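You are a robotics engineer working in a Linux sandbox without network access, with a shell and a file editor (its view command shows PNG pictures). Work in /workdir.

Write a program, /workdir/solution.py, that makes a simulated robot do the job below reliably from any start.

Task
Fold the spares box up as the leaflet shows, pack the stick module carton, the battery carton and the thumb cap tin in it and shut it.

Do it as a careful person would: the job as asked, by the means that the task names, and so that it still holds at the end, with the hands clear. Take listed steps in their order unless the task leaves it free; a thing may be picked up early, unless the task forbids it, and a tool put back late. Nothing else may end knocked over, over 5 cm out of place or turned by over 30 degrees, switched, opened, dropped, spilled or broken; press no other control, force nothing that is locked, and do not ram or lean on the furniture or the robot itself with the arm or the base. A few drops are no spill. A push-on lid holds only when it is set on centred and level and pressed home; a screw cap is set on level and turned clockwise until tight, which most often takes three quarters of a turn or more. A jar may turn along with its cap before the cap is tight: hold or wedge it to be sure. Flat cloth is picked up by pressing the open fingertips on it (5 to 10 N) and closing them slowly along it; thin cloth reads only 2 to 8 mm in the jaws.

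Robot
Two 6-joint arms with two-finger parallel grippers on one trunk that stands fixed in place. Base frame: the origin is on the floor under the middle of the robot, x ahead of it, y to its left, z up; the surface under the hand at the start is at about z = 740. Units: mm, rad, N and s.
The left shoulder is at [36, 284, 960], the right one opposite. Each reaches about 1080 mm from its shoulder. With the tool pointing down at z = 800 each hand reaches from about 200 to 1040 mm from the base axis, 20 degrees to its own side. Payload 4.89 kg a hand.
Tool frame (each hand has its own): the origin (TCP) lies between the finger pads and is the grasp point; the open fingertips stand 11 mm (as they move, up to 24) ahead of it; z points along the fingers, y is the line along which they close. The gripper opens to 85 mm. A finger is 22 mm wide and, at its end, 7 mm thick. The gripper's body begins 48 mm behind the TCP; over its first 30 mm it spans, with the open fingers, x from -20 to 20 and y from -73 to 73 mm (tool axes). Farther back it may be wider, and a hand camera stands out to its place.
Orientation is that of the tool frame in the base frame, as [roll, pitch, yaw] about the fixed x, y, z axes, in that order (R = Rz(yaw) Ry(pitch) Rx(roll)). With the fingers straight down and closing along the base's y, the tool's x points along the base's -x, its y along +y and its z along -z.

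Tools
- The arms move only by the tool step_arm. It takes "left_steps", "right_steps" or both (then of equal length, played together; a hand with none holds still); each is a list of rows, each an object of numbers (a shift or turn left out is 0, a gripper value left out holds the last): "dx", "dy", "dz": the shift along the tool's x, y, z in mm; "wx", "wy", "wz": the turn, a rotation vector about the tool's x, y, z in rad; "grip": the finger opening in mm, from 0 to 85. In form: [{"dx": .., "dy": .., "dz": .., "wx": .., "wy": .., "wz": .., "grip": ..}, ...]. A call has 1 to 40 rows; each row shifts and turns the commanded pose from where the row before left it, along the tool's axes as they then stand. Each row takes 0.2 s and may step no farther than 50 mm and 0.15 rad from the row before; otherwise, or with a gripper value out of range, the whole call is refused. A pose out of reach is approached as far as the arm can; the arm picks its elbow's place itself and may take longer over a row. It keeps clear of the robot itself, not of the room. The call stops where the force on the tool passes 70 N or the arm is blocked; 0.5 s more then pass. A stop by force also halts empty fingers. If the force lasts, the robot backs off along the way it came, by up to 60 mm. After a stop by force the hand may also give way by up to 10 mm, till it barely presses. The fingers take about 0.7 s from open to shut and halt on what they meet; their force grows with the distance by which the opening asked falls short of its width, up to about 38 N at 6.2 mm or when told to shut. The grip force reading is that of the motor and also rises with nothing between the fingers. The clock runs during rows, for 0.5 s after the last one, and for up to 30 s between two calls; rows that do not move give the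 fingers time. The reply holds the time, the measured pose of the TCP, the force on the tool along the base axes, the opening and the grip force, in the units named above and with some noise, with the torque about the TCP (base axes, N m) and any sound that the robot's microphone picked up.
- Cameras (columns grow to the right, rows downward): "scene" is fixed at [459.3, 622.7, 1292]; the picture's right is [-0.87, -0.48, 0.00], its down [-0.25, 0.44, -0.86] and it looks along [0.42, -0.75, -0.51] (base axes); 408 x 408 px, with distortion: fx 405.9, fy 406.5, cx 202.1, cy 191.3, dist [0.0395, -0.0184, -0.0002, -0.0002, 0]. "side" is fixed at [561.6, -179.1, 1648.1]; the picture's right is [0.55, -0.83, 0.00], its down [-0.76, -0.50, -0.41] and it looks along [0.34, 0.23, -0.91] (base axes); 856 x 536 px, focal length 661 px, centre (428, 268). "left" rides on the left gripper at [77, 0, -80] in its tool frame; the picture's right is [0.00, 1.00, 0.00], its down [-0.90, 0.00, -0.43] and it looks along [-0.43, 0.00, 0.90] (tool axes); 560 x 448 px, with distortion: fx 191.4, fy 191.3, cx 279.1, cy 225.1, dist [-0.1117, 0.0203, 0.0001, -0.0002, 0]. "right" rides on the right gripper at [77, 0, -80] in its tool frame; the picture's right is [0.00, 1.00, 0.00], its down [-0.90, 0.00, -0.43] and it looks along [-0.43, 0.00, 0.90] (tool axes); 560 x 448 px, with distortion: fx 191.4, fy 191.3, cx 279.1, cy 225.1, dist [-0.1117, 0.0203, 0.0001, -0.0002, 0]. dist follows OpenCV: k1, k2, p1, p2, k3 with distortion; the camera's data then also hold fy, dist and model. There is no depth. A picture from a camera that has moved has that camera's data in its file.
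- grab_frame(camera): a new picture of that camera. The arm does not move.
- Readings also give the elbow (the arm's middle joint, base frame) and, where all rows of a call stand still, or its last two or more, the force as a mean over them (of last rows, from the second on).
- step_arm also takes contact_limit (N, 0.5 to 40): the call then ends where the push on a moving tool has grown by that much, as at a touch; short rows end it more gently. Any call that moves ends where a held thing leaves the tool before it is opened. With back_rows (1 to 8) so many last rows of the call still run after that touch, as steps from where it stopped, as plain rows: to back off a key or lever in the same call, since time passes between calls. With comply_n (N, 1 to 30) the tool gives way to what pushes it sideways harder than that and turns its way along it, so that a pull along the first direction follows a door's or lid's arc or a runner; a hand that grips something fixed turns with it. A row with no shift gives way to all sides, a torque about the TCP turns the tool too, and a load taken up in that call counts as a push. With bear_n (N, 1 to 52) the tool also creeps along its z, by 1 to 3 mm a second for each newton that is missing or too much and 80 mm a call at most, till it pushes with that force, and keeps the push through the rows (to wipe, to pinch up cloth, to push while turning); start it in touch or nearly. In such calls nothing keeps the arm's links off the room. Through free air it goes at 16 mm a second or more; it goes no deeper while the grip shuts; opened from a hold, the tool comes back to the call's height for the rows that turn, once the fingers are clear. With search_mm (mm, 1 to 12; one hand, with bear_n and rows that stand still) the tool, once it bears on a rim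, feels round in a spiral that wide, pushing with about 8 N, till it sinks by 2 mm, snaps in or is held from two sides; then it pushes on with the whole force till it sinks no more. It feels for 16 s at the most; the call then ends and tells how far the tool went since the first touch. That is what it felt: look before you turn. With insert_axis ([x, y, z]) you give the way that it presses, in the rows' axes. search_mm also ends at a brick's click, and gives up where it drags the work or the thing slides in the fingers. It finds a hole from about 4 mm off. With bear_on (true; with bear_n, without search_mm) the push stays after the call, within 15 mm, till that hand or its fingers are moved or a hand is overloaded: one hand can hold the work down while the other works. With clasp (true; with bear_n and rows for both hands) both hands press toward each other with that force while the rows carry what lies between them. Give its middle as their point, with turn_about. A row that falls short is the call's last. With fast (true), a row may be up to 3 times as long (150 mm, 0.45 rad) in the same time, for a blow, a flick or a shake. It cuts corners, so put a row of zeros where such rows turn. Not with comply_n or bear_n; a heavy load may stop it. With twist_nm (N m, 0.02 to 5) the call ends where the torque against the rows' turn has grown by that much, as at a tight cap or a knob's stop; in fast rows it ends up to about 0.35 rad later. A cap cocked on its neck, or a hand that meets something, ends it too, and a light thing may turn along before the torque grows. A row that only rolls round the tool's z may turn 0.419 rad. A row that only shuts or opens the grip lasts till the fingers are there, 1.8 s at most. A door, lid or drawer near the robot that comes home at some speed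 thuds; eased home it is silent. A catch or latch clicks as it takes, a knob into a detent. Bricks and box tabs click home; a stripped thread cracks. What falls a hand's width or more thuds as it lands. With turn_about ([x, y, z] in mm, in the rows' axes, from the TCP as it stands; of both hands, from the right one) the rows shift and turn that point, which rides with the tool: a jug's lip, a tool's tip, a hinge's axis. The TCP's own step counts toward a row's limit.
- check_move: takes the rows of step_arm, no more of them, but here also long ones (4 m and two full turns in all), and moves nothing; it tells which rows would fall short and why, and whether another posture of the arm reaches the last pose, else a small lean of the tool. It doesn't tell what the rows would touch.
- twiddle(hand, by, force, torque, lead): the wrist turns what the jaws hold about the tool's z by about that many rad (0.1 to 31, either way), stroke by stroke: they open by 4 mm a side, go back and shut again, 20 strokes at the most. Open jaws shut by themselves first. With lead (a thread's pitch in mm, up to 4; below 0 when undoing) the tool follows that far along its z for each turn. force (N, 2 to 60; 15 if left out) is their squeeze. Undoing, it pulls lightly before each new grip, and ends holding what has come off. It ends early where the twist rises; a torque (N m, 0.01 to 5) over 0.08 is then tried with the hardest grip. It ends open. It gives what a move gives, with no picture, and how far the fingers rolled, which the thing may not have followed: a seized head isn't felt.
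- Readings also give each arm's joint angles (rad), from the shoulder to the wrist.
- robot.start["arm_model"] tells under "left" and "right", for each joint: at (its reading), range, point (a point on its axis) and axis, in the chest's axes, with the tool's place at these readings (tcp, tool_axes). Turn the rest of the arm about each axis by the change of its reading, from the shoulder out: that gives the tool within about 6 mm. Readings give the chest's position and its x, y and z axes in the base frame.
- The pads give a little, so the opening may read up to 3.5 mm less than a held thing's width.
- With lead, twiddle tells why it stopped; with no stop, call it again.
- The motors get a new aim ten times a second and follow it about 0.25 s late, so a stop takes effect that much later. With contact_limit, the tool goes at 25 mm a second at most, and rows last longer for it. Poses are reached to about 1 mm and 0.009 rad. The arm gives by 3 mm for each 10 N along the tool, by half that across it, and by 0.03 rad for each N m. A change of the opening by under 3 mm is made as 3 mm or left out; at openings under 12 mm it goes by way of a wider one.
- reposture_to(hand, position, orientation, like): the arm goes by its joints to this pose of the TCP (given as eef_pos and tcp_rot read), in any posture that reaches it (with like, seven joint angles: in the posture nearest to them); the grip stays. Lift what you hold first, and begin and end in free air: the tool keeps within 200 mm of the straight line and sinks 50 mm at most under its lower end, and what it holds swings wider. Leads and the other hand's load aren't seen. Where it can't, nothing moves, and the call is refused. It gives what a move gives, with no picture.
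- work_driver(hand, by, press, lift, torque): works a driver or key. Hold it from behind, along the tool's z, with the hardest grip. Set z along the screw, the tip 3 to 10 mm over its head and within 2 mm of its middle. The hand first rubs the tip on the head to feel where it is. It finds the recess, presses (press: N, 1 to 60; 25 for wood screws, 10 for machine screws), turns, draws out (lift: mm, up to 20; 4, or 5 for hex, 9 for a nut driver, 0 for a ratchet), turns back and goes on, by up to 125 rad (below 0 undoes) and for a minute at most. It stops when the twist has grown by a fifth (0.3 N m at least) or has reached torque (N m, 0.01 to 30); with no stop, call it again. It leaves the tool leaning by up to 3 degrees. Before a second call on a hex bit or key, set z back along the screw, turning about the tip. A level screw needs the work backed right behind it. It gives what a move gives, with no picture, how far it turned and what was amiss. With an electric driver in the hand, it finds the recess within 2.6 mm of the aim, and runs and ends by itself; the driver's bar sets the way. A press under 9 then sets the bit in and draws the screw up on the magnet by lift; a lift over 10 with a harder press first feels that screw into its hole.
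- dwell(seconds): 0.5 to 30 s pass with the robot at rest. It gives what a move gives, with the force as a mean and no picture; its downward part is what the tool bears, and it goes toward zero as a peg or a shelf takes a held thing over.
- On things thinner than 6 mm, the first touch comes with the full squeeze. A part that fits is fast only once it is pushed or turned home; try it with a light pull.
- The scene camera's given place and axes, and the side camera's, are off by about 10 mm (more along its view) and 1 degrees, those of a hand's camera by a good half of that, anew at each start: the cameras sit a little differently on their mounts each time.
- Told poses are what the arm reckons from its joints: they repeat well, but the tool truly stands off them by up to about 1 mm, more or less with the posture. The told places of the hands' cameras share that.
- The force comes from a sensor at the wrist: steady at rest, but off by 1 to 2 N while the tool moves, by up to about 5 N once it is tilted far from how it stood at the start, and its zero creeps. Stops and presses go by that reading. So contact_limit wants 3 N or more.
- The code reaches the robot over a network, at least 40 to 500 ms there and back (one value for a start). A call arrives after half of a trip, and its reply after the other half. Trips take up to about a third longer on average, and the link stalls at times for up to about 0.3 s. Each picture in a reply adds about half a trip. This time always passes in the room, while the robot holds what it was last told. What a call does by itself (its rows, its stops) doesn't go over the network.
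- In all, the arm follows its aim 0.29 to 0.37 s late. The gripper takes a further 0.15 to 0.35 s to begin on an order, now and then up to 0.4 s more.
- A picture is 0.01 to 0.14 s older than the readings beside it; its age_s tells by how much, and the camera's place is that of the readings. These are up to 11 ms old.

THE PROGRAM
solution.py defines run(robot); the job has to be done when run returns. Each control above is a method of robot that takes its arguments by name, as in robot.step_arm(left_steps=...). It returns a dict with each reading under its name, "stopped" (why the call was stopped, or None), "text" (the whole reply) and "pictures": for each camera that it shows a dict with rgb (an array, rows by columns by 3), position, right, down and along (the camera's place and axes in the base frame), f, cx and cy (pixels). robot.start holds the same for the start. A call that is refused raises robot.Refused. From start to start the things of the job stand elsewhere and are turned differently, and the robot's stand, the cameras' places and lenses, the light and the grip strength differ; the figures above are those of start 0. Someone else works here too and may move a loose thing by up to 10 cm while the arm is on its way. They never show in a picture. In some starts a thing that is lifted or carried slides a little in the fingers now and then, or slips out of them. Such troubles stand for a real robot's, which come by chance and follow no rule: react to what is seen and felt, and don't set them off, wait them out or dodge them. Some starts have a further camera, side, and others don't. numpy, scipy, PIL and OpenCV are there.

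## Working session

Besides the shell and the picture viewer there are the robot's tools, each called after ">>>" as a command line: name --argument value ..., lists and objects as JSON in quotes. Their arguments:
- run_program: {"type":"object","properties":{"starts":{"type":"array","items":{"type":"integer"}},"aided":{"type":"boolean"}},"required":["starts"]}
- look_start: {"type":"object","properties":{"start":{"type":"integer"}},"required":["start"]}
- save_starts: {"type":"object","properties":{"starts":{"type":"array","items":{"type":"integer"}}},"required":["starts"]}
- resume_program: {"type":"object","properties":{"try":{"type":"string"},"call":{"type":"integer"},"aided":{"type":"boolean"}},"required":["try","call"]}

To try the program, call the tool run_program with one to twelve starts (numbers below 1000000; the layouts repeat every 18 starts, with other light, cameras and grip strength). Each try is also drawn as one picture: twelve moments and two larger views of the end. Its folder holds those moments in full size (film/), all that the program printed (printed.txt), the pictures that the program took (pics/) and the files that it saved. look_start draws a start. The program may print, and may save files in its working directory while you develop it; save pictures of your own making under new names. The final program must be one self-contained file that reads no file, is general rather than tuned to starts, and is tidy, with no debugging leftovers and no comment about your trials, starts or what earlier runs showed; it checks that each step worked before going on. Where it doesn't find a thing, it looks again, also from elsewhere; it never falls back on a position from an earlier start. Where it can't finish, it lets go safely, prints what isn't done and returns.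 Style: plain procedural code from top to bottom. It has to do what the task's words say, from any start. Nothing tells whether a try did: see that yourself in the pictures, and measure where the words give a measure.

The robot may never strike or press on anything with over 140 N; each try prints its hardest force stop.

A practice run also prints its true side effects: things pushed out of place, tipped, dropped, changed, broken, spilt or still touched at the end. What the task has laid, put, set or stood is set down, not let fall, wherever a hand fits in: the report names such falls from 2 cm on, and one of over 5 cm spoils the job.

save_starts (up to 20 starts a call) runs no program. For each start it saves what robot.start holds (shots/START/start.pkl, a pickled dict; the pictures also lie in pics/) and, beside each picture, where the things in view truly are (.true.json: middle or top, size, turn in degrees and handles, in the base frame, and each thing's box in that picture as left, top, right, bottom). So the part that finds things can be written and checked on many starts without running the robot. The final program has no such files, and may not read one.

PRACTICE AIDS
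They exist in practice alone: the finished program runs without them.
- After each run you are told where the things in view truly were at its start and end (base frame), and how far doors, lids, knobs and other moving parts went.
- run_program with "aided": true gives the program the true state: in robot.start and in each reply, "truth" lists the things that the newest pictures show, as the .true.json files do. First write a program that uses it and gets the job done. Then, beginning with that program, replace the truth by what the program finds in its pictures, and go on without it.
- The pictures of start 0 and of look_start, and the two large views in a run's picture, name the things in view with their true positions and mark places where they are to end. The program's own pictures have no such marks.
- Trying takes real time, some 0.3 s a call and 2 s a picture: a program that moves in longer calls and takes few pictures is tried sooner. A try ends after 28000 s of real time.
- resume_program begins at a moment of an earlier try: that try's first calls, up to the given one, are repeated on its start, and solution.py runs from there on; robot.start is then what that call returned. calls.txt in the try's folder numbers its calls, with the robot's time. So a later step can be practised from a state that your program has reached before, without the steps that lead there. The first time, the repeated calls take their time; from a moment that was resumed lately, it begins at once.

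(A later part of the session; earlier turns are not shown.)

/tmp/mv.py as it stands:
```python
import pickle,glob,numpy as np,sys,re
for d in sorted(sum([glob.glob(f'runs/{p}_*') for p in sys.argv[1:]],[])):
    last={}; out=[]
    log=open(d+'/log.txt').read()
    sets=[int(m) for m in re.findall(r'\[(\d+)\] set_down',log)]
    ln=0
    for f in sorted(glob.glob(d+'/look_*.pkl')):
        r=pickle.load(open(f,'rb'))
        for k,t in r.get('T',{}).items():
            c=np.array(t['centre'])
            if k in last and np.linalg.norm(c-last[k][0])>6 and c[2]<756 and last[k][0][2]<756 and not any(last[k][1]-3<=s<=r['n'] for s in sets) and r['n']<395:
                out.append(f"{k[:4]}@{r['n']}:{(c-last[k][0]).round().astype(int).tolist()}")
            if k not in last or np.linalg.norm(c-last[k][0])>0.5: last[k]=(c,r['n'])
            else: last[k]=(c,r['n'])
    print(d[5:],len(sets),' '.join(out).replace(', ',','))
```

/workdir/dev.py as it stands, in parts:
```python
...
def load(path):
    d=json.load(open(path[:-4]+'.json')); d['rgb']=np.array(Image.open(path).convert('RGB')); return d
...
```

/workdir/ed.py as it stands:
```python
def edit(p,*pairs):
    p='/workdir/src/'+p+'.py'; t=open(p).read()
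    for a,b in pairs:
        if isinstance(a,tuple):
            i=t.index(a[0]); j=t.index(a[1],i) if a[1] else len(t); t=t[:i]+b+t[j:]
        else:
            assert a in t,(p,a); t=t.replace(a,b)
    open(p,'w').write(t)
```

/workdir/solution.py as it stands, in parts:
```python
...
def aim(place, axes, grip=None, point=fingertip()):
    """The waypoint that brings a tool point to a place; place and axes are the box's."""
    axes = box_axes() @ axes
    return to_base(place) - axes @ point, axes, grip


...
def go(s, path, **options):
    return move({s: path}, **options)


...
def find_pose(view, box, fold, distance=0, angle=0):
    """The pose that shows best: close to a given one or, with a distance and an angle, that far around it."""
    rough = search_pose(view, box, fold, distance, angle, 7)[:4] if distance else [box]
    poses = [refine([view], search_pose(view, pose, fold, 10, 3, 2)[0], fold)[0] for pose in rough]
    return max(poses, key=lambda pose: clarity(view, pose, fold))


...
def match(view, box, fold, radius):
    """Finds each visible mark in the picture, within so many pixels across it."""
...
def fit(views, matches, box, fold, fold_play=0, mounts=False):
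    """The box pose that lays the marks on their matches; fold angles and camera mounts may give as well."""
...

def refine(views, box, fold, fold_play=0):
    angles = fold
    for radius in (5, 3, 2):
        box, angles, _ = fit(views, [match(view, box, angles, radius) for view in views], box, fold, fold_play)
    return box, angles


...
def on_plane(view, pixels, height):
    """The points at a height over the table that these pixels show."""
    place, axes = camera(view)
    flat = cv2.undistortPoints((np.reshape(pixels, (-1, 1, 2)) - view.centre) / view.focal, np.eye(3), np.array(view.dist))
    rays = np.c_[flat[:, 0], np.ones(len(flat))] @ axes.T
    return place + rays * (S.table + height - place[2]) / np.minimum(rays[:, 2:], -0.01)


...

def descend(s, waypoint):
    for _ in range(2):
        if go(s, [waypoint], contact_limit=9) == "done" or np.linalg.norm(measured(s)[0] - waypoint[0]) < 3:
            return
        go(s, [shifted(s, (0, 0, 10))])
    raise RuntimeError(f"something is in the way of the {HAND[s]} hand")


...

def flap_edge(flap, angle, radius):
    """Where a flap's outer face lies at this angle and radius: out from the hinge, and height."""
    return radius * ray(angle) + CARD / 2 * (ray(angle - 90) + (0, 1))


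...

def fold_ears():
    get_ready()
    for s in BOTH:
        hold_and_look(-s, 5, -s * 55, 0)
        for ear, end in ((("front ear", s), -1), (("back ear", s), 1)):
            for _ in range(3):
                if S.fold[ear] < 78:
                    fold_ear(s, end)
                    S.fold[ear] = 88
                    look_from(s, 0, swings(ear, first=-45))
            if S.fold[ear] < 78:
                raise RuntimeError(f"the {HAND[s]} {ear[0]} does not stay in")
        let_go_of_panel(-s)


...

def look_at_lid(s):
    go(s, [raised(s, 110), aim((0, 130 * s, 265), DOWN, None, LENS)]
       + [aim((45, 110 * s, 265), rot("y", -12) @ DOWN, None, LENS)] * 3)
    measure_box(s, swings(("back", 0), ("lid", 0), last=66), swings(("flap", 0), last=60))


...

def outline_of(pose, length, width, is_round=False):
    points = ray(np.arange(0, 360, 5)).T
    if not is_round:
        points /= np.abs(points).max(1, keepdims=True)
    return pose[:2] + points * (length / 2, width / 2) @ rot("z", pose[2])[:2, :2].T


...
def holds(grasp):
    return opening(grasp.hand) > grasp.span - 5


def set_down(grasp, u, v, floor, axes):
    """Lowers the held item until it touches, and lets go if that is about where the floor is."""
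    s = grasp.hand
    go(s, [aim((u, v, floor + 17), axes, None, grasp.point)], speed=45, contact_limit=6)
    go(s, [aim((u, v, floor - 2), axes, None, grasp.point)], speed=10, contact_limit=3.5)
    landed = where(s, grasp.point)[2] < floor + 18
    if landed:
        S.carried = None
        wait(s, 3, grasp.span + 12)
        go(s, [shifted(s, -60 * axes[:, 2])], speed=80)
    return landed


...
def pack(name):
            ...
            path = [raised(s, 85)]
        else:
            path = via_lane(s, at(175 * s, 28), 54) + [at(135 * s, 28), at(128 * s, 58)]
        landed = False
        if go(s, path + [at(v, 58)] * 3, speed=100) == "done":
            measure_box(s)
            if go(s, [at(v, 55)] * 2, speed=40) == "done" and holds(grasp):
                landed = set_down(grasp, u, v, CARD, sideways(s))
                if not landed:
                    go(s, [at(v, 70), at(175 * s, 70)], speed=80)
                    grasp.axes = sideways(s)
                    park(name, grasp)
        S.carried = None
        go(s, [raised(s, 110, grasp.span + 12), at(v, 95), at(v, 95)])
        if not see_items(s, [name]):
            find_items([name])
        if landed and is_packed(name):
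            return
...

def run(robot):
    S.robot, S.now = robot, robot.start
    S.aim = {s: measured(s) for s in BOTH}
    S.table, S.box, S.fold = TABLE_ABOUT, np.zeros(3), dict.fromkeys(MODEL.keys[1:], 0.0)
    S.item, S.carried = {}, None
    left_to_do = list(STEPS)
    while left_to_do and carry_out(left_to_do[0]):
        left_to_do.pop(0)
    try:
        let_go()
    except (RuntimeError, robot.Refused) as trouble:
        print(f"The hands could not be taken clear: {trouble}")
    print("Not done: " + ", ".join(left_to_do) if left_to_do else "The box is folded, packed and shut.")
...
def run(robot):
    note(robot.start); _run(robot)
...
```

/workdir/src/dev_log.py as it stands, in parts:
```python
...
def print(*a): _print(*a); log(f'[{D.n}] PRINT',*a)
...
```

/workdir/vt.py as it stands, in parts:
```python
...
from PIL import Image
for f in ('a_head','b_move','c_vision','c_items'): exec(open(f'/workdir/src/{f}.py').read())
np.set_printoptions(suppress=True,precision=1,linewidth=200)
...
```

>>> run_program --starts '[216,234,205,208,212,215]' --aided true

```text
start 216: the program ran to its end; ended at 1003 s after 451 calls; force stops 0; side effects: none; picture: runs/070_start216/film.png
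truly, at the start (base frame, mm): spares box middle [751.0, 23.0, 741.0], turned -108.0 degrees; stick module carton middle [963.0, 133.0, 750.0], turned -105.0 degrees; spares box inside top [753.0, 22.0, 743.0], turned -108.0 degrees; battery carton middle [943.0, 207.0, 749.0], turned -95.0 degrees; thumb cap tin middle [1022.0, -175.0, 750.0], turned -63.0 degrees; spares box right front ear middle [637.0, -55.0, 741.0], turned to -0.0 degrees (shut 90.0, open 0.0); spares box right side middle [718.0, -81.0, 741.0], turned to 0.0 degrees (shut 90.0, open 0.0); spares box left front ear middle [702.0, 151.0, 741.0], turned to -0.0 degrees (shut 90.0, open 0.0); blue lead middle [808.0, 414.0, 742.0]; spares box right back ear middle [797.0, -105.0, 741.0], turned to 0.0 degrees (shut 90.0, open 0.0); spares box left side middle [784.0, 126.0, 741.0], turned to 0.0 degrees (shut 90.0, open 0.0); spares box front wall middle [672.0, 48.0, 741.0], turned to -0.0 degrees (shut 90.0, open 0.0); spares box wall top middle [648.0, 55.0, 741.0], turned to -0.0 degrees (shut 90.0, open 0.0); spares box inner wall middle [624.0, 63.0, 741.0], turned to -0.0 degrees (shut 90.0, open 0.0); spares box right lid wing middle [878.0, -120.0, 741.0], turned to 0.0 degrees (shut 90.0, open 0.0); spares box back wall middle [830.0, -2.0, 741.0], turned to -0.0 degrees (shut 90.0, open 0.0)
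truly, at the end (base frame, mm): spares box middle [711.0, 10.0, 741.0], turned 0.0 degrees; stick module carton middle [664.0, 17.0, 753.0], turned -91.0 degrees; spares box inside top [711.0, 12.0, 743.0], turned 0.0 degrees; battery carton middle [711.0, 18.0, 752.0], turned -90.0 degrees; thumb cap tin middle [758.0, 18.0, 753.0], turned 32.0 degrees; spares box wall top middle [711.0, -48.0, 784.0], turned to 93.1 degrees (shut 90.0, open 0.0); spares box front wall middle [711.0, -51.0, 763.0], turned to 89.3 degrees (shut 90.0, open 0.0); spares box lid flap middle [711.0, -40.0, 768.0], turned to 86.5 degrees (shut 90.0, open 0.0); spares box inner wall middle [711.0, -44.0, 763.0], turned to 86.0 degrees (shut 90.0, open 0.0); spares box right front ear middle [771.0, -48.0, 763.0], turned to 89.5 degrees (shut 90.0, open 0.0); spares box left front ear middle [652.0, -48.0, 763.0], turned to 89.5 degrees (shut 90.0, open 0.0); spares box back wall middle [712.0, 73.0, 763.0], turned to 87.0 degrees (shut 90.0, open 0.0); spares box left back ear middle [649.0, 69.0, 763.0], turned to 89.3 degrees (shut 90.0, open 0.0); spares box right back ear middle [774.0, 69.0, 763.0], turned to 89.3 degrees (shut 90.0, open 0.0); spares box lid middle [711.0, 18.0, 785.0], turned to 92.8 degrees (shut 90.0, open 0.0); spares box right lid wing middle [793.0, 14.0, 769.0], turned to 90.9 degrees (shut 90.0, open 0.0)
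truly, parts that move: spares box right front ear turns from 90 (shut) to 0 (open) degrees: -0 at the start, -28 to 153.7 on the way, 89.5 at the end; spares box right side turns from 90 (shut) to 0 (open) degrees: 0 at the start, 0 to 146.7 on the way, 89.8 at the end; spares box left front ear turns from 90 (shut) to 0 (open) degrees: -0 at the start, -27.9 to 152.3 on the way, 89.5 at the end; spares box right back ear turns from 90 (shut) to 0 (open) degrees: 0 at the start, -28 to 151.3 on the way, 89.3 at the end; spares box left side turns from 90 (shut) to 0 (open) degrees: 0 at the start, 0 to 146.6 on the way, 89.6 at the end; spares box front wall turns from 90 (shut) to 0 (open) degrees: -0 at the start, -1.8 to 90.7 on the way, 89.3 at the end; spares box wall top turns from 90 (shut) to 0 (open) degrees: -0 at the start, -0 to 95.2 on the way, 93.1 at the end; spares box inner wall turns from 90 (shut) to 0 (open) degrees: -0 at the start, -0 to 116 on the way, 86 at the end
The box is folded, packed and shut.

start 234: the program ran to its end; ended at 993 s after 455 calls; force stops 0; side effects: none; picture: runs/070_start234/film.png
truly, at the start (base frame, mm): spares box middle [751.0, 23.0, 741.0], turned -108.0 degrees; stick module carton middle [963.0, 133.0, 750.0], turned -105.0 degrees; spares box inside top [753.0, 22.0, 743.0], turned -108.0 degrees; battery carton middle [943.0, 207.0, 749.0], turned -95.0 degrees; thumb cap tin middle [1022.0, -175.0, 750.0], turned -63.0 degrees; spares box right front ear middle [637.0, -55.0, 741.0], turned to -0.0 degrees (shut 90.0, open 0.0); spares box right side middle [718.0, -81.0, 741.0], turned to 0.0 degrees (shut 90.0, open 0.0); spares box inner wall middle [624.0, 63.0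, 741.0], turned to -0.0 degrees (shut 90.0, open 0.0); blue lead middle [808.0, 414.0, 742.0]; spares box wall top middle [648.0, 55.0, 741.0], turned to -0.0 degrees (shut 90.0, open 0.0); spares box front wall middle [672.0, 48.0, 741.0], turned to -0.0 degrees (shut 90.0, open 0.0); spares box right back ear middle [797.0, -105.0, 741.0], turned to 0.0 degrees (shut 90.0, open 0.0); blue video plug middle [917.0, 369.0, 746.0], turned -90.0 degrees; spares box left front ear middle [702.0, 151.0, 741.0], turned to -0.0 degrees (shut 90.0, open 0.0); blue video plug middle [917.0, 461.0, 746.0], turned -90.0 degrees; spares box back wall middle [830.0, -2.0, 741.0], turned to -0.0 degrees (shut 90.0, open 0.0)
truly, at the end (base frame, mm): spares box middle [715.0, 12.0, 741.0], turned 0.0 degrees; stick module carton middle [667.0, 19.0, 753.0], turned -91.0 degrees; spares box inside top [715.0, 14.0, 743.0], turned 0.0 degrees; battery carton middle [713.0, 20.0, 752.0], turned -90.0 degrees; thumb cap tin middle [762.0, 20.0, 753.0], turned 28.0 degrees; spares box wall top middle [715.0, -46.0, 784.0], turned to 93.1 degrees (shut 90.0, open 0.0); spares box front wall middle [715.0, -50.0, 763.0], turned to 89.3 degrees (shut 90.0, open 0.0); spares box lid flap middle [715.0, -38.0, 768.0], turned to 86.6 degrees (shut 90.0, open 0.0); spares box inner wall middle [715.0, -43.0, 763.0], turned to 85.9 degrees (shut 90.0, open 0.0); spares box left front ear middle [655.0, -46.0, 763.0], turned to 89.5 degrees (shut 90.0, open 0.0); spares box right front ear middle [774.0, -46.0, 763.0], turned to 89.5 degrees (shut 90.0, open 0.0); spares box back wall middle [715.0, 75.0, 763.0], turned to 87.0 degrees (shut 90.0, open 0.0); spares box right back ear middle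 [777.0, 71.0, 763.0], turned to 89.3 degrees (shut 90.0, open 0.0); spares box lid middle [715.0, 19.0, 785.0], turned to 92.8 degrees (shut 90.0, open 0.0); spares box left back ear middle [652.0, 71.0, 763.0], turned to 89.3 degrees (shut 90.0, open 0.0); spares box left lid wing middle [633.0, 17.0, 769.0], turned to 92.1 degrees (shut 90.0, open 0.0)
truly, parts that move: spares box right front ear turns from 90 (shut) to 0 (open) degrees: -0 at the start, -27.9 to 154 on the way, 89.5 at the end; spares box right side turns from 90 (shut) to 0 (open) degrees: 0 at the start, 0 to 146.5 on the way, 89.6 at the end; spares box inner wall turns from 90 (shut) to 0 (open) degrees: -0 at the start, -0 to 111.5 on the way, 85.9 at the end; spares box wall top turns from 90 (shut) to 0 (open) degrees: -0 at the start, -0 to 95.3 on the way, 93.1 at the end; spares box front wall turns from 90 (shut) to 0 (open) degrees: -0 at the start, -1.8 to 90.7 on the way, 89.3 at the end; spares box right back ear turns from 90 (shut) to 0 (open) degrees: 0 at the start, -27.9 to 150.7 on the way, 89.3 at the end; spares box left front ear turns from 90 (shut) to 0 (open) degrees: -0 at the start, -27.9 to 154.3 on the way, 89.5 at the end; spares box back wall turns from 90 (shut) to 0 (open) degrees: -0 at the start, -0.7 to 90.6 on the way, 87 at the end
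The box is folded, packed and shut.

start 205: the program ran to its end; ended at 1045 s after 434 calls; force stops 0; side effects: none; picture: runs/070_start205/film.png
truly, at the start (base frame, mm): spares box middle [774.0, -35.0, 741.0], turned -82.0 degrees; stick module carton middle [837.0, 244.0, 750.0], turned -94.0 degrees; spares box inside top [776.0, -34.0, 743.0], turned -82.0 degrees; battery carton middle [959.0, 176.0, 749.0], turned -59.0 degrees; thumb cap tin middle [937.0, -183.0, 750.0], turned -109.0 degrees; spares box right front ear middle [704.0, -153.0, 741.0], turned to -0.0 degrees (shut 90.0, open 0.0); spares box right side middle [789.0, -142.0, 741.0], turned to 0.0 degrees (shut 90.0, open 0.0); spares box inner wall middle [643.0, -52.0, 741.0], turned to 0.0 degrees (shut 90.0, open 0.0); spares box wall top middle [667.0, -49.0, 741.0], turned to -0.0 degrees (shut 90.0, open 0.0); spares box front wall middle [692.0, -46.0, 741.0], turned to -0.0 degrees (shut 90.0, open 0.0); spares box left front ear middle [675.0, 61.0, 741.0], turned to -0.0 degrees (shut 90.0, open 0.0); spares box right back ear middle [870.0, -131.0, 741.0], turned to 0.0 degrees (shut 90.0, open 0.0); spares box left side middle [760.0, 73.0, 741.0], turned to 0.0 degrees (shut 90.0, open 0.0); spares box back wall middle [857.0, -24.0, 741.0], turned to -0.0 degrees (shut 90.0, open 0.0); polishing cloth middle [883.0, -466.0, 762.0], its own corners [[820.0, -409.0, 746.0], [797.0, -496.0, 743.0], [939.0, -435.0, 745.0], [926.0, -403.0, 748.0]], 26% lying open; spares box left back ear middle [842.0, 83.0, 741.0], turned to 0.0 degrees (shut 90.0, open 0.0)
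truly, at the end (base frame, mm): spares box middle [714.0, 13.0, 741.0], turned -1.0 degrees; stick module carton middle [666.0, 20.0, 753.0], turned -91.0 degrees; spares box inside top [714.0, 15.0, 743.0], turned -1.0 degrees; battery carton middle [712.0, 22.0, 752.0], turned -91.0 degrees; thumb cap tin middle [761.0, 20.0, 753.0], turned -17.0 degrees; spares box wall top middle [713.0, -45.0, 784.0], turned to 93.6 degrees (shut 90.0, open 0.0); spares box front wall middle [713.0, -49.0, 763.0], turned to 89.3 degrees (shut 90.0, open 0.0); spares box inner wall middle [714.0, -42.0, 763.0], turned to 85.4 degrees (shut 90.0, open 0.0); spares box lid flap middle [714.0, -37.0, 766.0], turned to 86.0 degrees (shut 90.0, open 0.0); spares box right front ear middle [773.0, -46.0, 763.0], turned to 89.5 degrees (shut 90.0, open 0.0); spares box left front ear middle [654.0, -45.0, 763.0], turned to 89.5 degrees (shut 90.0, open 0.0); spares box back wall middle [715.0, 76.0, 763.0], turned to 87.1 degrees (shut 90.0, open 0.0); spares box right back ear middle [777.0, 71.0, 763.0], turned to 89.3 degrees (shut 90.0, open 0.0); spares box left back ear middle [652.0, 72.0, 763.0], turned to 89.3 degrees (shut 90.0, open 0.0); spares box lid middle [714.0, 20.0, 784.0], turned to 93.4 degrees (shut 90.0, open 0.0); spares box right lid wing middle [796.0, 17.0, 768.0], turned to 92.0 degrees (shut 90.0, open 0.0)
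truly, parts that move: spares box right front ear turns from 90 (shut) to 0 (open) degrees: -0 at the start, -27.4 to 157.3 on the way, 89.5 at the end; spares box right side turns from 90 (shut) to 0 (open) degrees: 0 at the start, 0 to 145.9 on the way, 89.6 at the end; spares box inner wall turns from 90 (shut) to 0 (open) degrees: 0 at the start, 0 to 110 on the way, 85.4 at the end; spares box wall top turns from 90 (shut) to 0 (open) degrees: -0 at the start, -0 to 97.9 on the way, 93.6 at the end; spares box front wall turns from 90 (shut) to 0 (open) degrees: -0 at the start, -1.8 to 91.5 on the way, 89.3 at the end; spares box left front ear turns from 90 (shut) to 0 (open) degrees: -0 at the start, -26.7 to 153.6 on the way, 89.5 at the end; spares box right back ear turns from 90 (shut) to 0 (open) degrees: 0 at the start, -27.3 to 150.7 on the way, 89.3 at the end; spares box left side turns from 90 (shut) to 0 (open) degrees: 0 at the start, -0.1 to 145.7 on the way, 89.6 at the end
The box is folded, packed and shut.

start 208: the program ran to its end; ended at 943 s after 441 calls; force stops 0; side effects: none; picture: runs/070_start208/film.png
truly, at the start (base frame, mm): spares box middle [765.0, 54.0, 741.0], turned -90.0 degrees; stick module carton middle [871.0, 221.0, 750.0], turned -94.0 degrees; spares box inside top [766.0, 54.0, 743.0], turned -90.0 degrees; battery carton middle [932.0, 238.0, 749.0], turned -82.0 degrees; thumb cap tin middle [955.0, -141.0, 750.0], turned -81.0 degrees; spares box right front ear middle [679.0, -54.0, 741.0], turned to -0.0 degrees (shut 90.0, open 0.0); spares box left front ear middle [679.0, 162.0, 741.0], turned to -0.0 degrees (shut 90.0, open 0.0); spares box inner wall middle [632.0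, 54.0, 741.0], turned to 0.0 degrees (shut 90.0, open 0.0); spares box wall top middle [656.0, 54.0, 741.0], turned to -0.0 degrees (shut 90.0, open 0.0); spares box left side middle [765.0, 162.0, 741.0], turned to 0.0 degrees (shut 90.0, open 0.0); spares box right side middle [765.0, -54.0, 741.0], turned to 0.0 degrees (shut 90.0, open 0.0); spares box front wall middle [681.0, 54.0, 741.0], turned to -0.0 degrees (shut 90.0, open 0.0); blue lead middle [808.0, 414.0, 742.0]; spares box left back ear middle [847.0, 162.0, 741.0], turned to 0.0 degrees (shut 90.0, open 0.0); spares box right back ear middle [847.0, -54.0, 741.0], turned to 0.0 degrees (shut 90.0, open 0.0); blue video plug middle [917.0, 369.0, 746.0], turned -90.0 degrees
truly, at the end (base frame, mm): spares box middle [713.0, 12.0, 741.0], turned 0.0 degrees; stick module carton middle [662.0, 18.0, 753.0], turned -92.0 degrees; spares box inside top [713.0, 13.0, 743.0], turned 0.0 degrees; battery carton middle [709.0, 18.0, 752.0], turned -91.0 degrees; thumb cap tin middle [759.0, 18.0, 753.0], turned 9.0 degrees; spares box wall top middle [713.0, -47.0, 784.0], turned to 91.8 degrees (shut 90.0, open 0.0); spares box front wall middle [713.0, -50.0, 763.0], turned to 89.3 degrees (shut 90.0, open 0.0); spares box lid flap middle [713.0, -39.0, 768.0], turned to 86.7 degrees (shut 90.0, open 0.0); spares box inner wall middle [713.0, -43.0, 763.0], turned to 87.2 degrees (shut 90.0, open 0.0); spares box left front ear middle [653.0, -46.0, 763.0], turned to 89.5 degrees (shut 90.0, open 0.0); spares box right front ear middle [772.0, -47.0, 763.0], turned to 89.5 degrees (shut 90.0, open 0.0); spares box back wall middle [713.0, 74.0, 763.0], turned to 87.0 degrees (shut 90.0, open 0.0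); spares box right back ear middle [776.0, 70.0, 763.0], turned to 89.3 degrees (shut 90.0, open 0.0); spares box left back ear middle [651.0, 71.0, 763.0], turned to 89.3 degrees (shut 90.0, open 0.0); spares box lid middle [713.0, 19.0, 785.0], turned to 92.6 degrees (shut 90.0, open 0.0); spares box left lid wing middle [631.0, 16.0, 769.0], turned to 90.8 degrees (shut 90.0, open 0.0)
truly, parts that move: spares box right front ear turns from 90 (shut) to 0 (open) degrees: -0 at the start, -27.9 to 154.6 on the way, 89.5 at the end; spares box left front ear turns from 90 (shut) to 0 (open) degrees: -0 at the start, -27.9 to 153.5 on the way, 89.5 at the end; spares box inner wall turns from 90 (shut) to 0 (open) degrees: 0 at the start, 0 to 111.8 on the way, 87.2 at the end; spares box wall top turns from 90 (shut) to 0 (open) degrees: -0 at the start, -0 to 93.2 on the way, 91.8 at the end; spares box left side turns from 90 (shut) to 0 (open) degrees: 0 at the start, 0 to 146.5 on the way, 89.5 at the end; spares box right side turns from 90 (shut) to 0 (open) degrees: 0 at the start, -0.1 to 146.4 on the way, 89.5 at the end; spares box front wall turns from 90 (shut) to 0 (open) degrees: -0 at the start, -1.8 to 90.7 on the way, 89.3 at the end; spares box left back ear turns from 90 (shut) to 0 (open) degrees: 0 at the start, -27.9 to 151.5 on the way, 89.3 at the end
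The box is folded, packed and shut.

start 212: the program ran to its end; ended at 1022 s after 448 calls; force stops 0; side effects: none; picture: runs/070_start212/film.png
truly, at the start (base frame, mm): spares box middle [744.0, 28.0, 741.0], turned -109.0 degrees; stick module carton middle [880.0, 191.0, 750.0], turned -109.0 degrees; spares box inside top [745.0, 28.0, 743.0], turned -109.0 degrees; battery carton middle [1019.0, 151.0, 749.0], turned -121.0 degrees; thumb cap tin middle [1021.0, -101.0, 750.0], turned -91.0 degrees; spares box left front ear middle [698.0, 158.0, 741.0], turned to -0.0 degrees (shut 90.0, open 0.0); spares box inner wall middle [618.0, 72.0, 741.0], turned to -0.0 degrees (shut 90.0, open 0.0); spares box wall top middle [641.0, 64.0, 741.0], turned to -0.0 degrees (shut 90.0, open 0.0); spares box front wall middle [665.0, 56.0, 741.0], turned to -0.0 degrees (shut 90.0, open 0.0); spares box left side middle [779.0, 131.0, 741.0], turned to 0.0 degrees (shut 90.0, open 0.0); spares box right front ear middle [628.0, -46.0, 741.0], turned to -0.0 degrees (shut 90.0, open 0.0); blue lead middle [808.0, 414.0, 742.0]; spares box right side middle [708.0, -74.0, 741.0], turned to 0.0 degrees (shut 90.0, open 0.0); spares box right back ear middle [786.0, -101.0, 741.0], turned to 0.0 degrees (shut 90.0, open 0.0); spares box left back ear middle [857.0, 103.0, 741.0], turned to 0.0 degrees (shut 90.0, open 0.0)
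truly, at the end (base frame, mm): spares box middle [712.0, 12.0, 741.0], turned 0.0 degrees; stick module carton middle [666.0, 18.0, 753.0], turned -89.0 degrees; spares box inside top [712.0, 14.0, 743.0], turned 0.0 degrees; battery carton middle [712.0, 20.0, 752.0], turned -90.0 degrees; thumb cap tin middle [758.0, 19.0, 753.0], turned -1.0 degrees; spares box wall top middle [713.0, -47.0, 784.0], turned to 92.6 degrees (shut 90.0, open 0.0); spares box front wall middle [713.0, -50.0, 763.0], turned to 89.3 degrees (shut 90.0, open 0.0); spares box inner wall middle [713.0, -43.0, 763.0], turned to 86.4 degrees (shut 90.0, open 0.0); spares box lid flap middle [713.0, -38.0, 767.0], turned to 86.2 degrees (shut 90.0, open 0.0); spares box right front ear middle [772.0, -46.0, 763.0], turned to 89.5 degrees (shut 90.0, open 0.0); spares box left front ear middle [653.0, -47.0, 763.0], turned to 89.5 degrees (shut 90.0, open 0.0); spares box back wall middle [712.0, 75.0, 763.0], turned to 87.0 degrees (shut 90.0, open 0.0); spares box right back ear middle [775.0, 70.0, 763.0], turned to 89.3 degrees (shut 90.0, open 0.0); spares box left back ear middle [650.0, 70.0, 763.0], turned to 89.3 degrees (shut 90.0, open 0.0); spares box lid middle [712.0, 19.0, 784.0], turned to 93.1 degrees (shut 90.0, open 0.0); spares box left lid wing middle [631.0, 16.0, 768.0], turned to 91.6 degrees (shut 90.0, open 0.0)
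truly, parts that move: spares box left front ear turns from 90 (shut) to 0 (open) degrees: -0 at the start, -26.9 to 154.3 on the way, 89.5 at the end; spares box inner wall turns from 90 (shut) to 0 (open) degrees: -0 at the start, -0 to 113.6 on the way, 86.4 at the end; spares box wall top turns from 90 (shut) to 0 (open) degrees: -0 at the start, -0 to 94.7 on the way, 92.6 at the end; spares box front wall turns from 90 (shut) to 0 (open) degrees: -0 at the start, -1.8 to 90.7 on the way, 89.3 at the end; spares box left side turns from 90 (shut) to 0 (open) degrees: 0 at the start, 0 to 145.8 on the way, 89.5 at the end; spares box right front ear turns from 90 (shut) to 0 (open) degrees: -0 at the start, -24.8 to 153.5 on the way, 89.5 at the end; spares box right side turns from 90 (shut) to 0 (open) degrees: 0 at the start, 0 to 145 on the way, 89.5 at the end; spares box right back ear turns from 90 (shut) to 0 (open) degrees: 0 at the start, -24.8 to 150.3 on the way, 89.3 at the end
The box is folded, packed and shut.

start 215: the program ran to its end; ended at 1013 s after 465 calls; force stops 0; side effects: none; picture: runs/070_start215/film.png
truly, at the start (base frame, mm): spares box middle [747.0, 30.0, 741.0], turned -79.0 degrees; stick module carton middle [919.0, 222.0, 750.0], turned -109.0 degrees; spares box inside top [749.0, 30.0, 743.0], turned -79.0 degrees; battery carton middle [1002.0, 224.0, 749.0], turned -93.0 degrees; thumb cap tin middle [815.0, -136.0, 750.0], turned -74.0 degrees; spares box right front ear middle [685.0, -93.0, 741.0], turned to -0.0 degrees (shut 90.0, open 0.0); spares box right side middle [768.0, -76.0, 741.0], turned to 0.0 degrees (shut 90.0, open 0.0); polishing cloth middle [883.0, -466.0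, 762.0], its own corners [[820.0, -409.0, 746.0], [797.0, -496.0, 743.0], [939.0, -435.0, 745.0], [926.0, -403.0, 748.0]], 26% lying open; spares box left front ear middle [642.0, 118.0, 741.0], turned to -0.0 degrees (shut 90.0, open 0.0); spares box right back ear middle [849.0, -60.0, 741.0], turned to 0.0 degrees (shut 90.0, open 0.0); spares box left side middle [725.0, 136.0, 741.0], turned to 0.0 degrees (shut 90.0, open 0.0); spares box wall top middle [641.0, 8.0, 741.0], turned to -0.0 degrees (shut 90.0, open 0.0); spares box front wall middle [665.0, 13.0, 741.0], turned to -0.0 degrees (shut 90.0, open 0.0); spares box inner wall middle [617.0, 3.0, 741.0], turned to -0.0 degrees (shut 90.0, open 0.0); spares box left back ear middle [806.0, 152.0, 741.0], turned to 0.0 degrees (shut 90.0, open 0.0); blue lead middle [808.0, 414.0, 742.0]
truly, at the end (base frame, mm): spares box middle [711.0, 13.0, 741.0], turned 0.0 degrees; stick module carton middle [663.0, 21.0, 753.0], turned -90.0 degrees; spares box inside top [711.0, 15.0, 743.0], turned 0.0 degrees; battery carton middle [710.0, 22.0, 752.0], turned -90.0 degrees; thumb cap tin middle [758.0, 20.0, 753.0], turned 14.0 degrees; spares box wall top middle [711.0, -45.0, 784.0], turned to 92.6 degrees (shut 90.0, open 0.0); spares box front wall middle [711.0, -49.0, 763.0], turned to 89.3 degrees (shut 90.0, open 0.0); spares box inner wall middle [711.0, -41.0, 763.0], turned to 86.5 degrees (shut 90.0, open 0.0); spares box lid flap middle [711.0, -37.0, 766.0], turned to 85.9 degrees (shut 90.0, open 0.0); spares box right front ear middle [771.0, -45.0, 763.0], turned to 89.5 degrees (shut 90.0, open 0.0); spares box left front ear middle [652.0, -45.0, 763.0], turned to 89.5 degrees (shut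 90.0, open 0.0); spares box back wall middle [712.0, 76.0, 763.0], turned to 87.1 degrees (shut 90.0, open 0.0); spares box right back ear middle [774.0, 72.0, 763.0], turned to 89.3 degrees (shut 90.0, open 0.0); spares box left back ear middle [649.0, 72.0, 763.0], turned to 89.3 degrees (shut 90.0, open 0.0); spares box lid middle [711.0, 20.0, 784.0], turned to 93.6 degrees (shut 90.0, open 0.0); spares box right lid wing middle [793.0, 18.0, 768.0], turned to 90.7 degrees (shut 90.0, open 0.0)
truly, parts that move: spares box right front ear turns from 90 (shut) to 0 (open) degrees: -0 at the start, -27.9 to 153.6 on the way, 89.5 at the end; spares box right side turns from 90 (shut) to 0 (open) degrees: 0 at the start, 0 to 146.5 on the way, 89.6 at the end; spares box left front ear turns from 90 (shut) to 0 (open) degrees: -0 at the start, -27.3 to 154.4 on the way, 89.5 at the end; spares box right back ear turns from 90 (shut) to 0 (open) degrees: 0 at the start, -27.9 to 150.9 on the way, 89.3 at the end; spares box left side turns from 90 (shut) to 0 (open) degrees: 0 at the start, 0 to 145.9 on the way, 89.6 at the end; spares box wall top turns from 90 (shut) to 0 (open) degrees: -0 at the start, -0 to 95.1 on the way, 92.6 at the end; spares box front wall turns from 90 (shut) to 0 (open) degrees: -0 at the start, -1.8 to 90.7 on the way, 89.3 at the end; spares box inner wall turns from 90 (shut) to 0 (open) degrees: -0 at the start, -0 to 116.2 on the way, 86.5 at the end
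The box is folded, packed and shut.
```

```bash
cd /workdir; ./R 070 | grep -v "folded, packed" | cut -c1-170; python3 /tmp/mv.py 070; grep -h -E "items|set_down" runs/070_start216/log.txt | head -10 | cut -c1-100
```

```text
--- 070_start205
[430] == shut the lid True t=1033
--- 070_start208
[437] == shut the lid True t=933
--- 070_start212
[444] == shut the lid True t=1011
--- 070_start215
[461] == shut the lid True t=1002
--- 070_start216
[71] set_down[0]->False t=164 /0 Lbe=1 |l [196,192,44] F[2,0,1] w42.4 |r [166,-229,110] F[-1,0,0] w68.3
[447] == shut the lid True t=992
--- 070_start234
[451] == shut the lid True t=982
070_start205 5 
070_start208 5 
070_start212 5 
070_start215 6 stic@53:[-95,-11,0]
070_start216 6 
070_start234 6 
[41] items1 batt=[303,187,85] stic=[322,115,78] thum=-
[42] items-1 thum=[385,-192,1]
[48] items-1 thum=[388,-193,1]
[57] set_down[0]->True t=142 box=[637.1,22.7,-0.7]/0 Lbe=1 |l [163,232,240] F[0,-1,0] w0.0 |r [166,-
[59] items-1 thum=[199,-190,1]
[64] items1 stic=[325,114,76]
[71] set_down[0]->False t=164 box=[637.1,22.7,-0.7]/0 Lbe=1 |l [196,192,44] F[2,0,1] w42.4 |r [166,-
[73] items1 stic=[201,191,77]
[77] items1 batt=[304,188,86]
[86] set_down[0]->True t=188 box=[637.1,22.7,-0.7]/0 Lbe=1 |l [109,212,87] F[1,0,-1] w68.9 |r [166,-
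```

```bash
cd /workdir; sed -n '58,75p' runs/070_start216/calls.txt | tr '\n' ';'; echo; python3 - <<'EOF'
import pickle,numpy as np
np.set_printoptions(suppress=True,precision=2)
for n in (64,73):
    r=pickle.load(open(f'/workdir/runs/070_start216/look_{n:04d}.pkl','rb')); t=r['T']['stick module carton']; print(n,{k:t[k] for k in ('centre','yaw','tilt')},r['tool'][1][0].round(),r['tool'][1][1].tolist().__repr__()[:0],r['tool'][1][1].round(2).ravel(),r['width'])
EOF
grep -h "set_down" runs/0{59,60,63,68,69,70}_*/log.txt | sed -E 's/.*set_down(\[[^]]*\])->([A-Za-z]+).*\|l (\[[^]]*\]) F[^ ]* w([0-9.]+) \|r (\[[^]]*\]) .* w([0-9.]+)/\1 \2/' | sort | uniq -c
```

```text
58 144.0 s step_arm;59 144.1 s grab_frame;60 145.7 s step_arm;61 145.9 s check_move;62 146.0 s check_move;63 149.7 s step_arm;64 149.8 s grab_frame;65 152.0 s step_arm;66 154.0 s step_arm;67 156.2 s step_arm;68 157.9 s step_arm;69 160.9 s step_arm;70 162.6 s step_arm;71 163.9 s step_arm;72 165.4 s step_arm;73 165.5 s grab_frame;74 166.9 s step_arm;75 167.0 s check_move;
64 {'centre': [963.0, 133.0, 750.0], 'yaw': -105.0, 'tilt': 0} [933. 140. 850.]  [-0.94  0.22  0.25  0.21  0.98 -0.06 -0.26  0.   -0.97] {1: 58.9, -1: 68.3}
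73 {'centre': [840.0, 211.0, 750.0], 'yaw': -104.0, 'tilt': 0} [834. 212. 850.]  [-0.94  0.24  0.25  0.24  0.97 -0.06 -0.26  0.   -0.97] {1: 70.5, -1: 68.3}
      1 [0] False
     72 [0] True
     35 [7,-47] True
     34 [7,3] True
     36 [7,50] True
```

```bash
cd /workdir; cat > /tmp/e1.py <<'EOF'
exec(open('/workdir/ed.py').read())
edit('e_pack',
(('    go(s, [aim((u, v, floor + 17)','    landed = where'),'''    for height, speed, limit in ((17, 45, 6), (-2, 10, 3.5)):
        go(s, [aim((u, v, floor + height), axes, None, grasp.point)], speed=speed, contact_limit=limit)
        if not holds(grasp):
            return False
'''),
('                if not landed:\n','                if not landed and holds(grasp):\n'))
edit('c_vision',
('''def refine(views, box, fold, fold_play=0):
    angles = fold
    for radius in (5, 3, 2):
        box, angles, _ = fit(views, [match(view, box, angles, radius) for view in views], box, fold, fold_play)''',
'''def refine(view, box, fold, fold_play=0):
    angles = fold
    for radius in (5, 3, 2):
        box, angles, _ = fit([view], [match(view, box, angles, radius)], box, fold, fold_play)'''),
('refine([view], ','refine(view, '))
EOF
python3 /tmp/e1.py; ./mk a_head b_move c_vision c_items d_fold e_pack f_run; python3 - <<'EOF'
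import ast,re,collections
t=open('/workdir/solution.py').read(); tree=ast.parse(t)
loads=collections.Counter(n.id for n in ast.walk(tree) if isinstance(n,ast.Name) and isinstance(n.ctx,ast.Load))
for n in tree.body:
    if isinstance(n,ast.FunctionDef) and not loads[n.name]: print('unused fn',n.name)
    if isinstance(n,ast.Assign):
        for x in ast.walk(n.targets[0]):
            if isinstance(x,ast.Name) and not loads[x.id]: print('unused',x.id)
    if isinstance(n,(ast.Import,ast.ImportFrom)):
        for a in n.names:
            if not loads[a.asname or a.name]: print('unused import',a.name)
for f in ast.walk(tree):
    if isinstance(f,ast.FunctionDef):
        l={n.id for n in ast.walk(f) if isinstance(n,ast.Name) and isinstance(n.ctx,ast.Load)}
        s={n.id for n in ast.walk(f) if isinstance(n,ast.Name) and isinstance(n.ctx,ast.Store)}|{a.arg for a in f.args.args}
        if s-l-{'_'}: print(f.name,'unused locals',s-l-{'_'})
print([ (i+1,len(l)) for i,l in enumerate(t.split('\n')) if len(l)>120])
print([n.name for n in tree.body if isinstance(n,ast.FunctionDef) and not ast.get_docstring(n) and n.end_lineno-n.lineno>7])
print(re.findall(r'#.*',t))
EOF
grep -n "Do you\|\n\n\n\n" solution.py | head
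```

```text
unused fn run
flap_edge unused locals {'flap'}
[(603, 123)]
['fold_ears', 'run']
['# of the part of the table that is searched, from its front left corner', '# The die-cut: hinges and edges as distances from the middle of the floor.', '# The things to pack: length, width and height, the place (u, v) of each in the box, and', "# the range of a carton's hue, as an angle in the plane of log(B/R) and log(G/R).", '# What is known at present: readings, aims of the hands, table, box pose and fold angles.', '# ---------------------------------------------------------------- moving', '# ---------------------------------------------------------------- seeing the box', '# ---------------------------------------------------------------- seeing the table and the items', '# ---------------------------------------------------------------- folding', '# The right hand holds the box by the outer edge of the wall top.', '# The left hand swings the back wall upright and the lid over, wings first.', "# The right hand pushes the flap's edge in behind the wall and guides it down.", '# ---------------------------------------------------------------- packing', '# ---------------------------------------------------------------- the job']grep: warning: stray \ before n
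grep: warning: stray \ before n
grep: warning: stray \ before n
grep: warning: stray \ before n
```

```bash
cd /workdir; cat > /tmp/e1.py <<'EOF'
exec(open('/workdir/ed.py').read())
edit('d_fold',('flap_edge(flap, ','flap_edge('),
('def fold_ears():\n','def fold_ears():\n    """Folds in the four ears, while the hand across the box holds the floor down."""\n'),
('def look_at_lid(s):\n','def look_at_lid(s):\n    """Measures the box and its raised lid from high above."""\n'),
('def descend(s, waypoint):\n','def descend(s, waypoint):\n    """Goes gently to a waypoint close to the box, where nothing should be touched yet."""\n'))
edit('c_items',
('''    flat = cv2.undistortPoints((np.reshape(pixels, (-1, 1, 2)) - view.centre) / view.focal, np.eye(3), np.array(view.dist))
''','''    distorted = (np.reshape(pixels, (-1, 1, 2)) - view.centre) / view.focal
    flat = cv2.undistortPoints(distorted, np.eye(3), np.array(view.dist))
'''))
edit('f_run',('def run(robot):\n','def run(robot):\n    """Does the steps in their order, takes the hands clear and tells what is left undone."""\n'))
edit('e_pack',('def outline_of(pose, length, width, is_round=False):\n','def outline_of(pose, length, width, is_round=False):\n    """Points around a rectangle or a disc on the table."""\n'))
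EOF
python3 /tmp/e1.py; ./mk a_head b_move c_vision c_items d_fold e_pack f_run; grep -n "flap_edge" solution.py; python3 -c "
import ast;t=open('/workdir/solution.py').read();ast.parse(t);print(max(map(len,t.split('\n'))),'\n\n\n\n' in t, 'open(' in t)"; sed -n '/^def set_down/,/^def free_spot/p' solution.py; cp solution.py sol_v2.py
```

```text
795:def flap_edge(angle, radius):
807:    start = max(12, flap_edge(angle - 8, flap.length)[1])
811:    go(s, [at(flap_edge(a, flap.length) - (lead, 0))
825:        return at(flap_edge(a, flap.length - 9))
827:    go(s, [at(flap_edge(90, flap.length))] + [face(a) for a in np.linspace(105, top, 5)], speed=40)
120 False False
def set_down(grasp, u, v, floor, axes):
    """Lowers the held item until it touches, and lets go if that is about where the floor is."""
    s = grasp.hand
    for height, speed, limit in ((17, 45, 6), (-2, 10, 3.5)):
        go(s, [aim((u, v, floor + height), axes, None, grasp.point)], speed=speed, contact_limit=limit)
        if not holds(grasp):
            return False
    landed = where(s, grasp.point)[2] < floor + 18
    if landed:
        S.carried = None
        wait(s, 3, grasp.span + 12)
        go(s, [shifted(s, -60 * axes[:, 2])], speed=80)
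    return landed


def free_spot(s, name):
```

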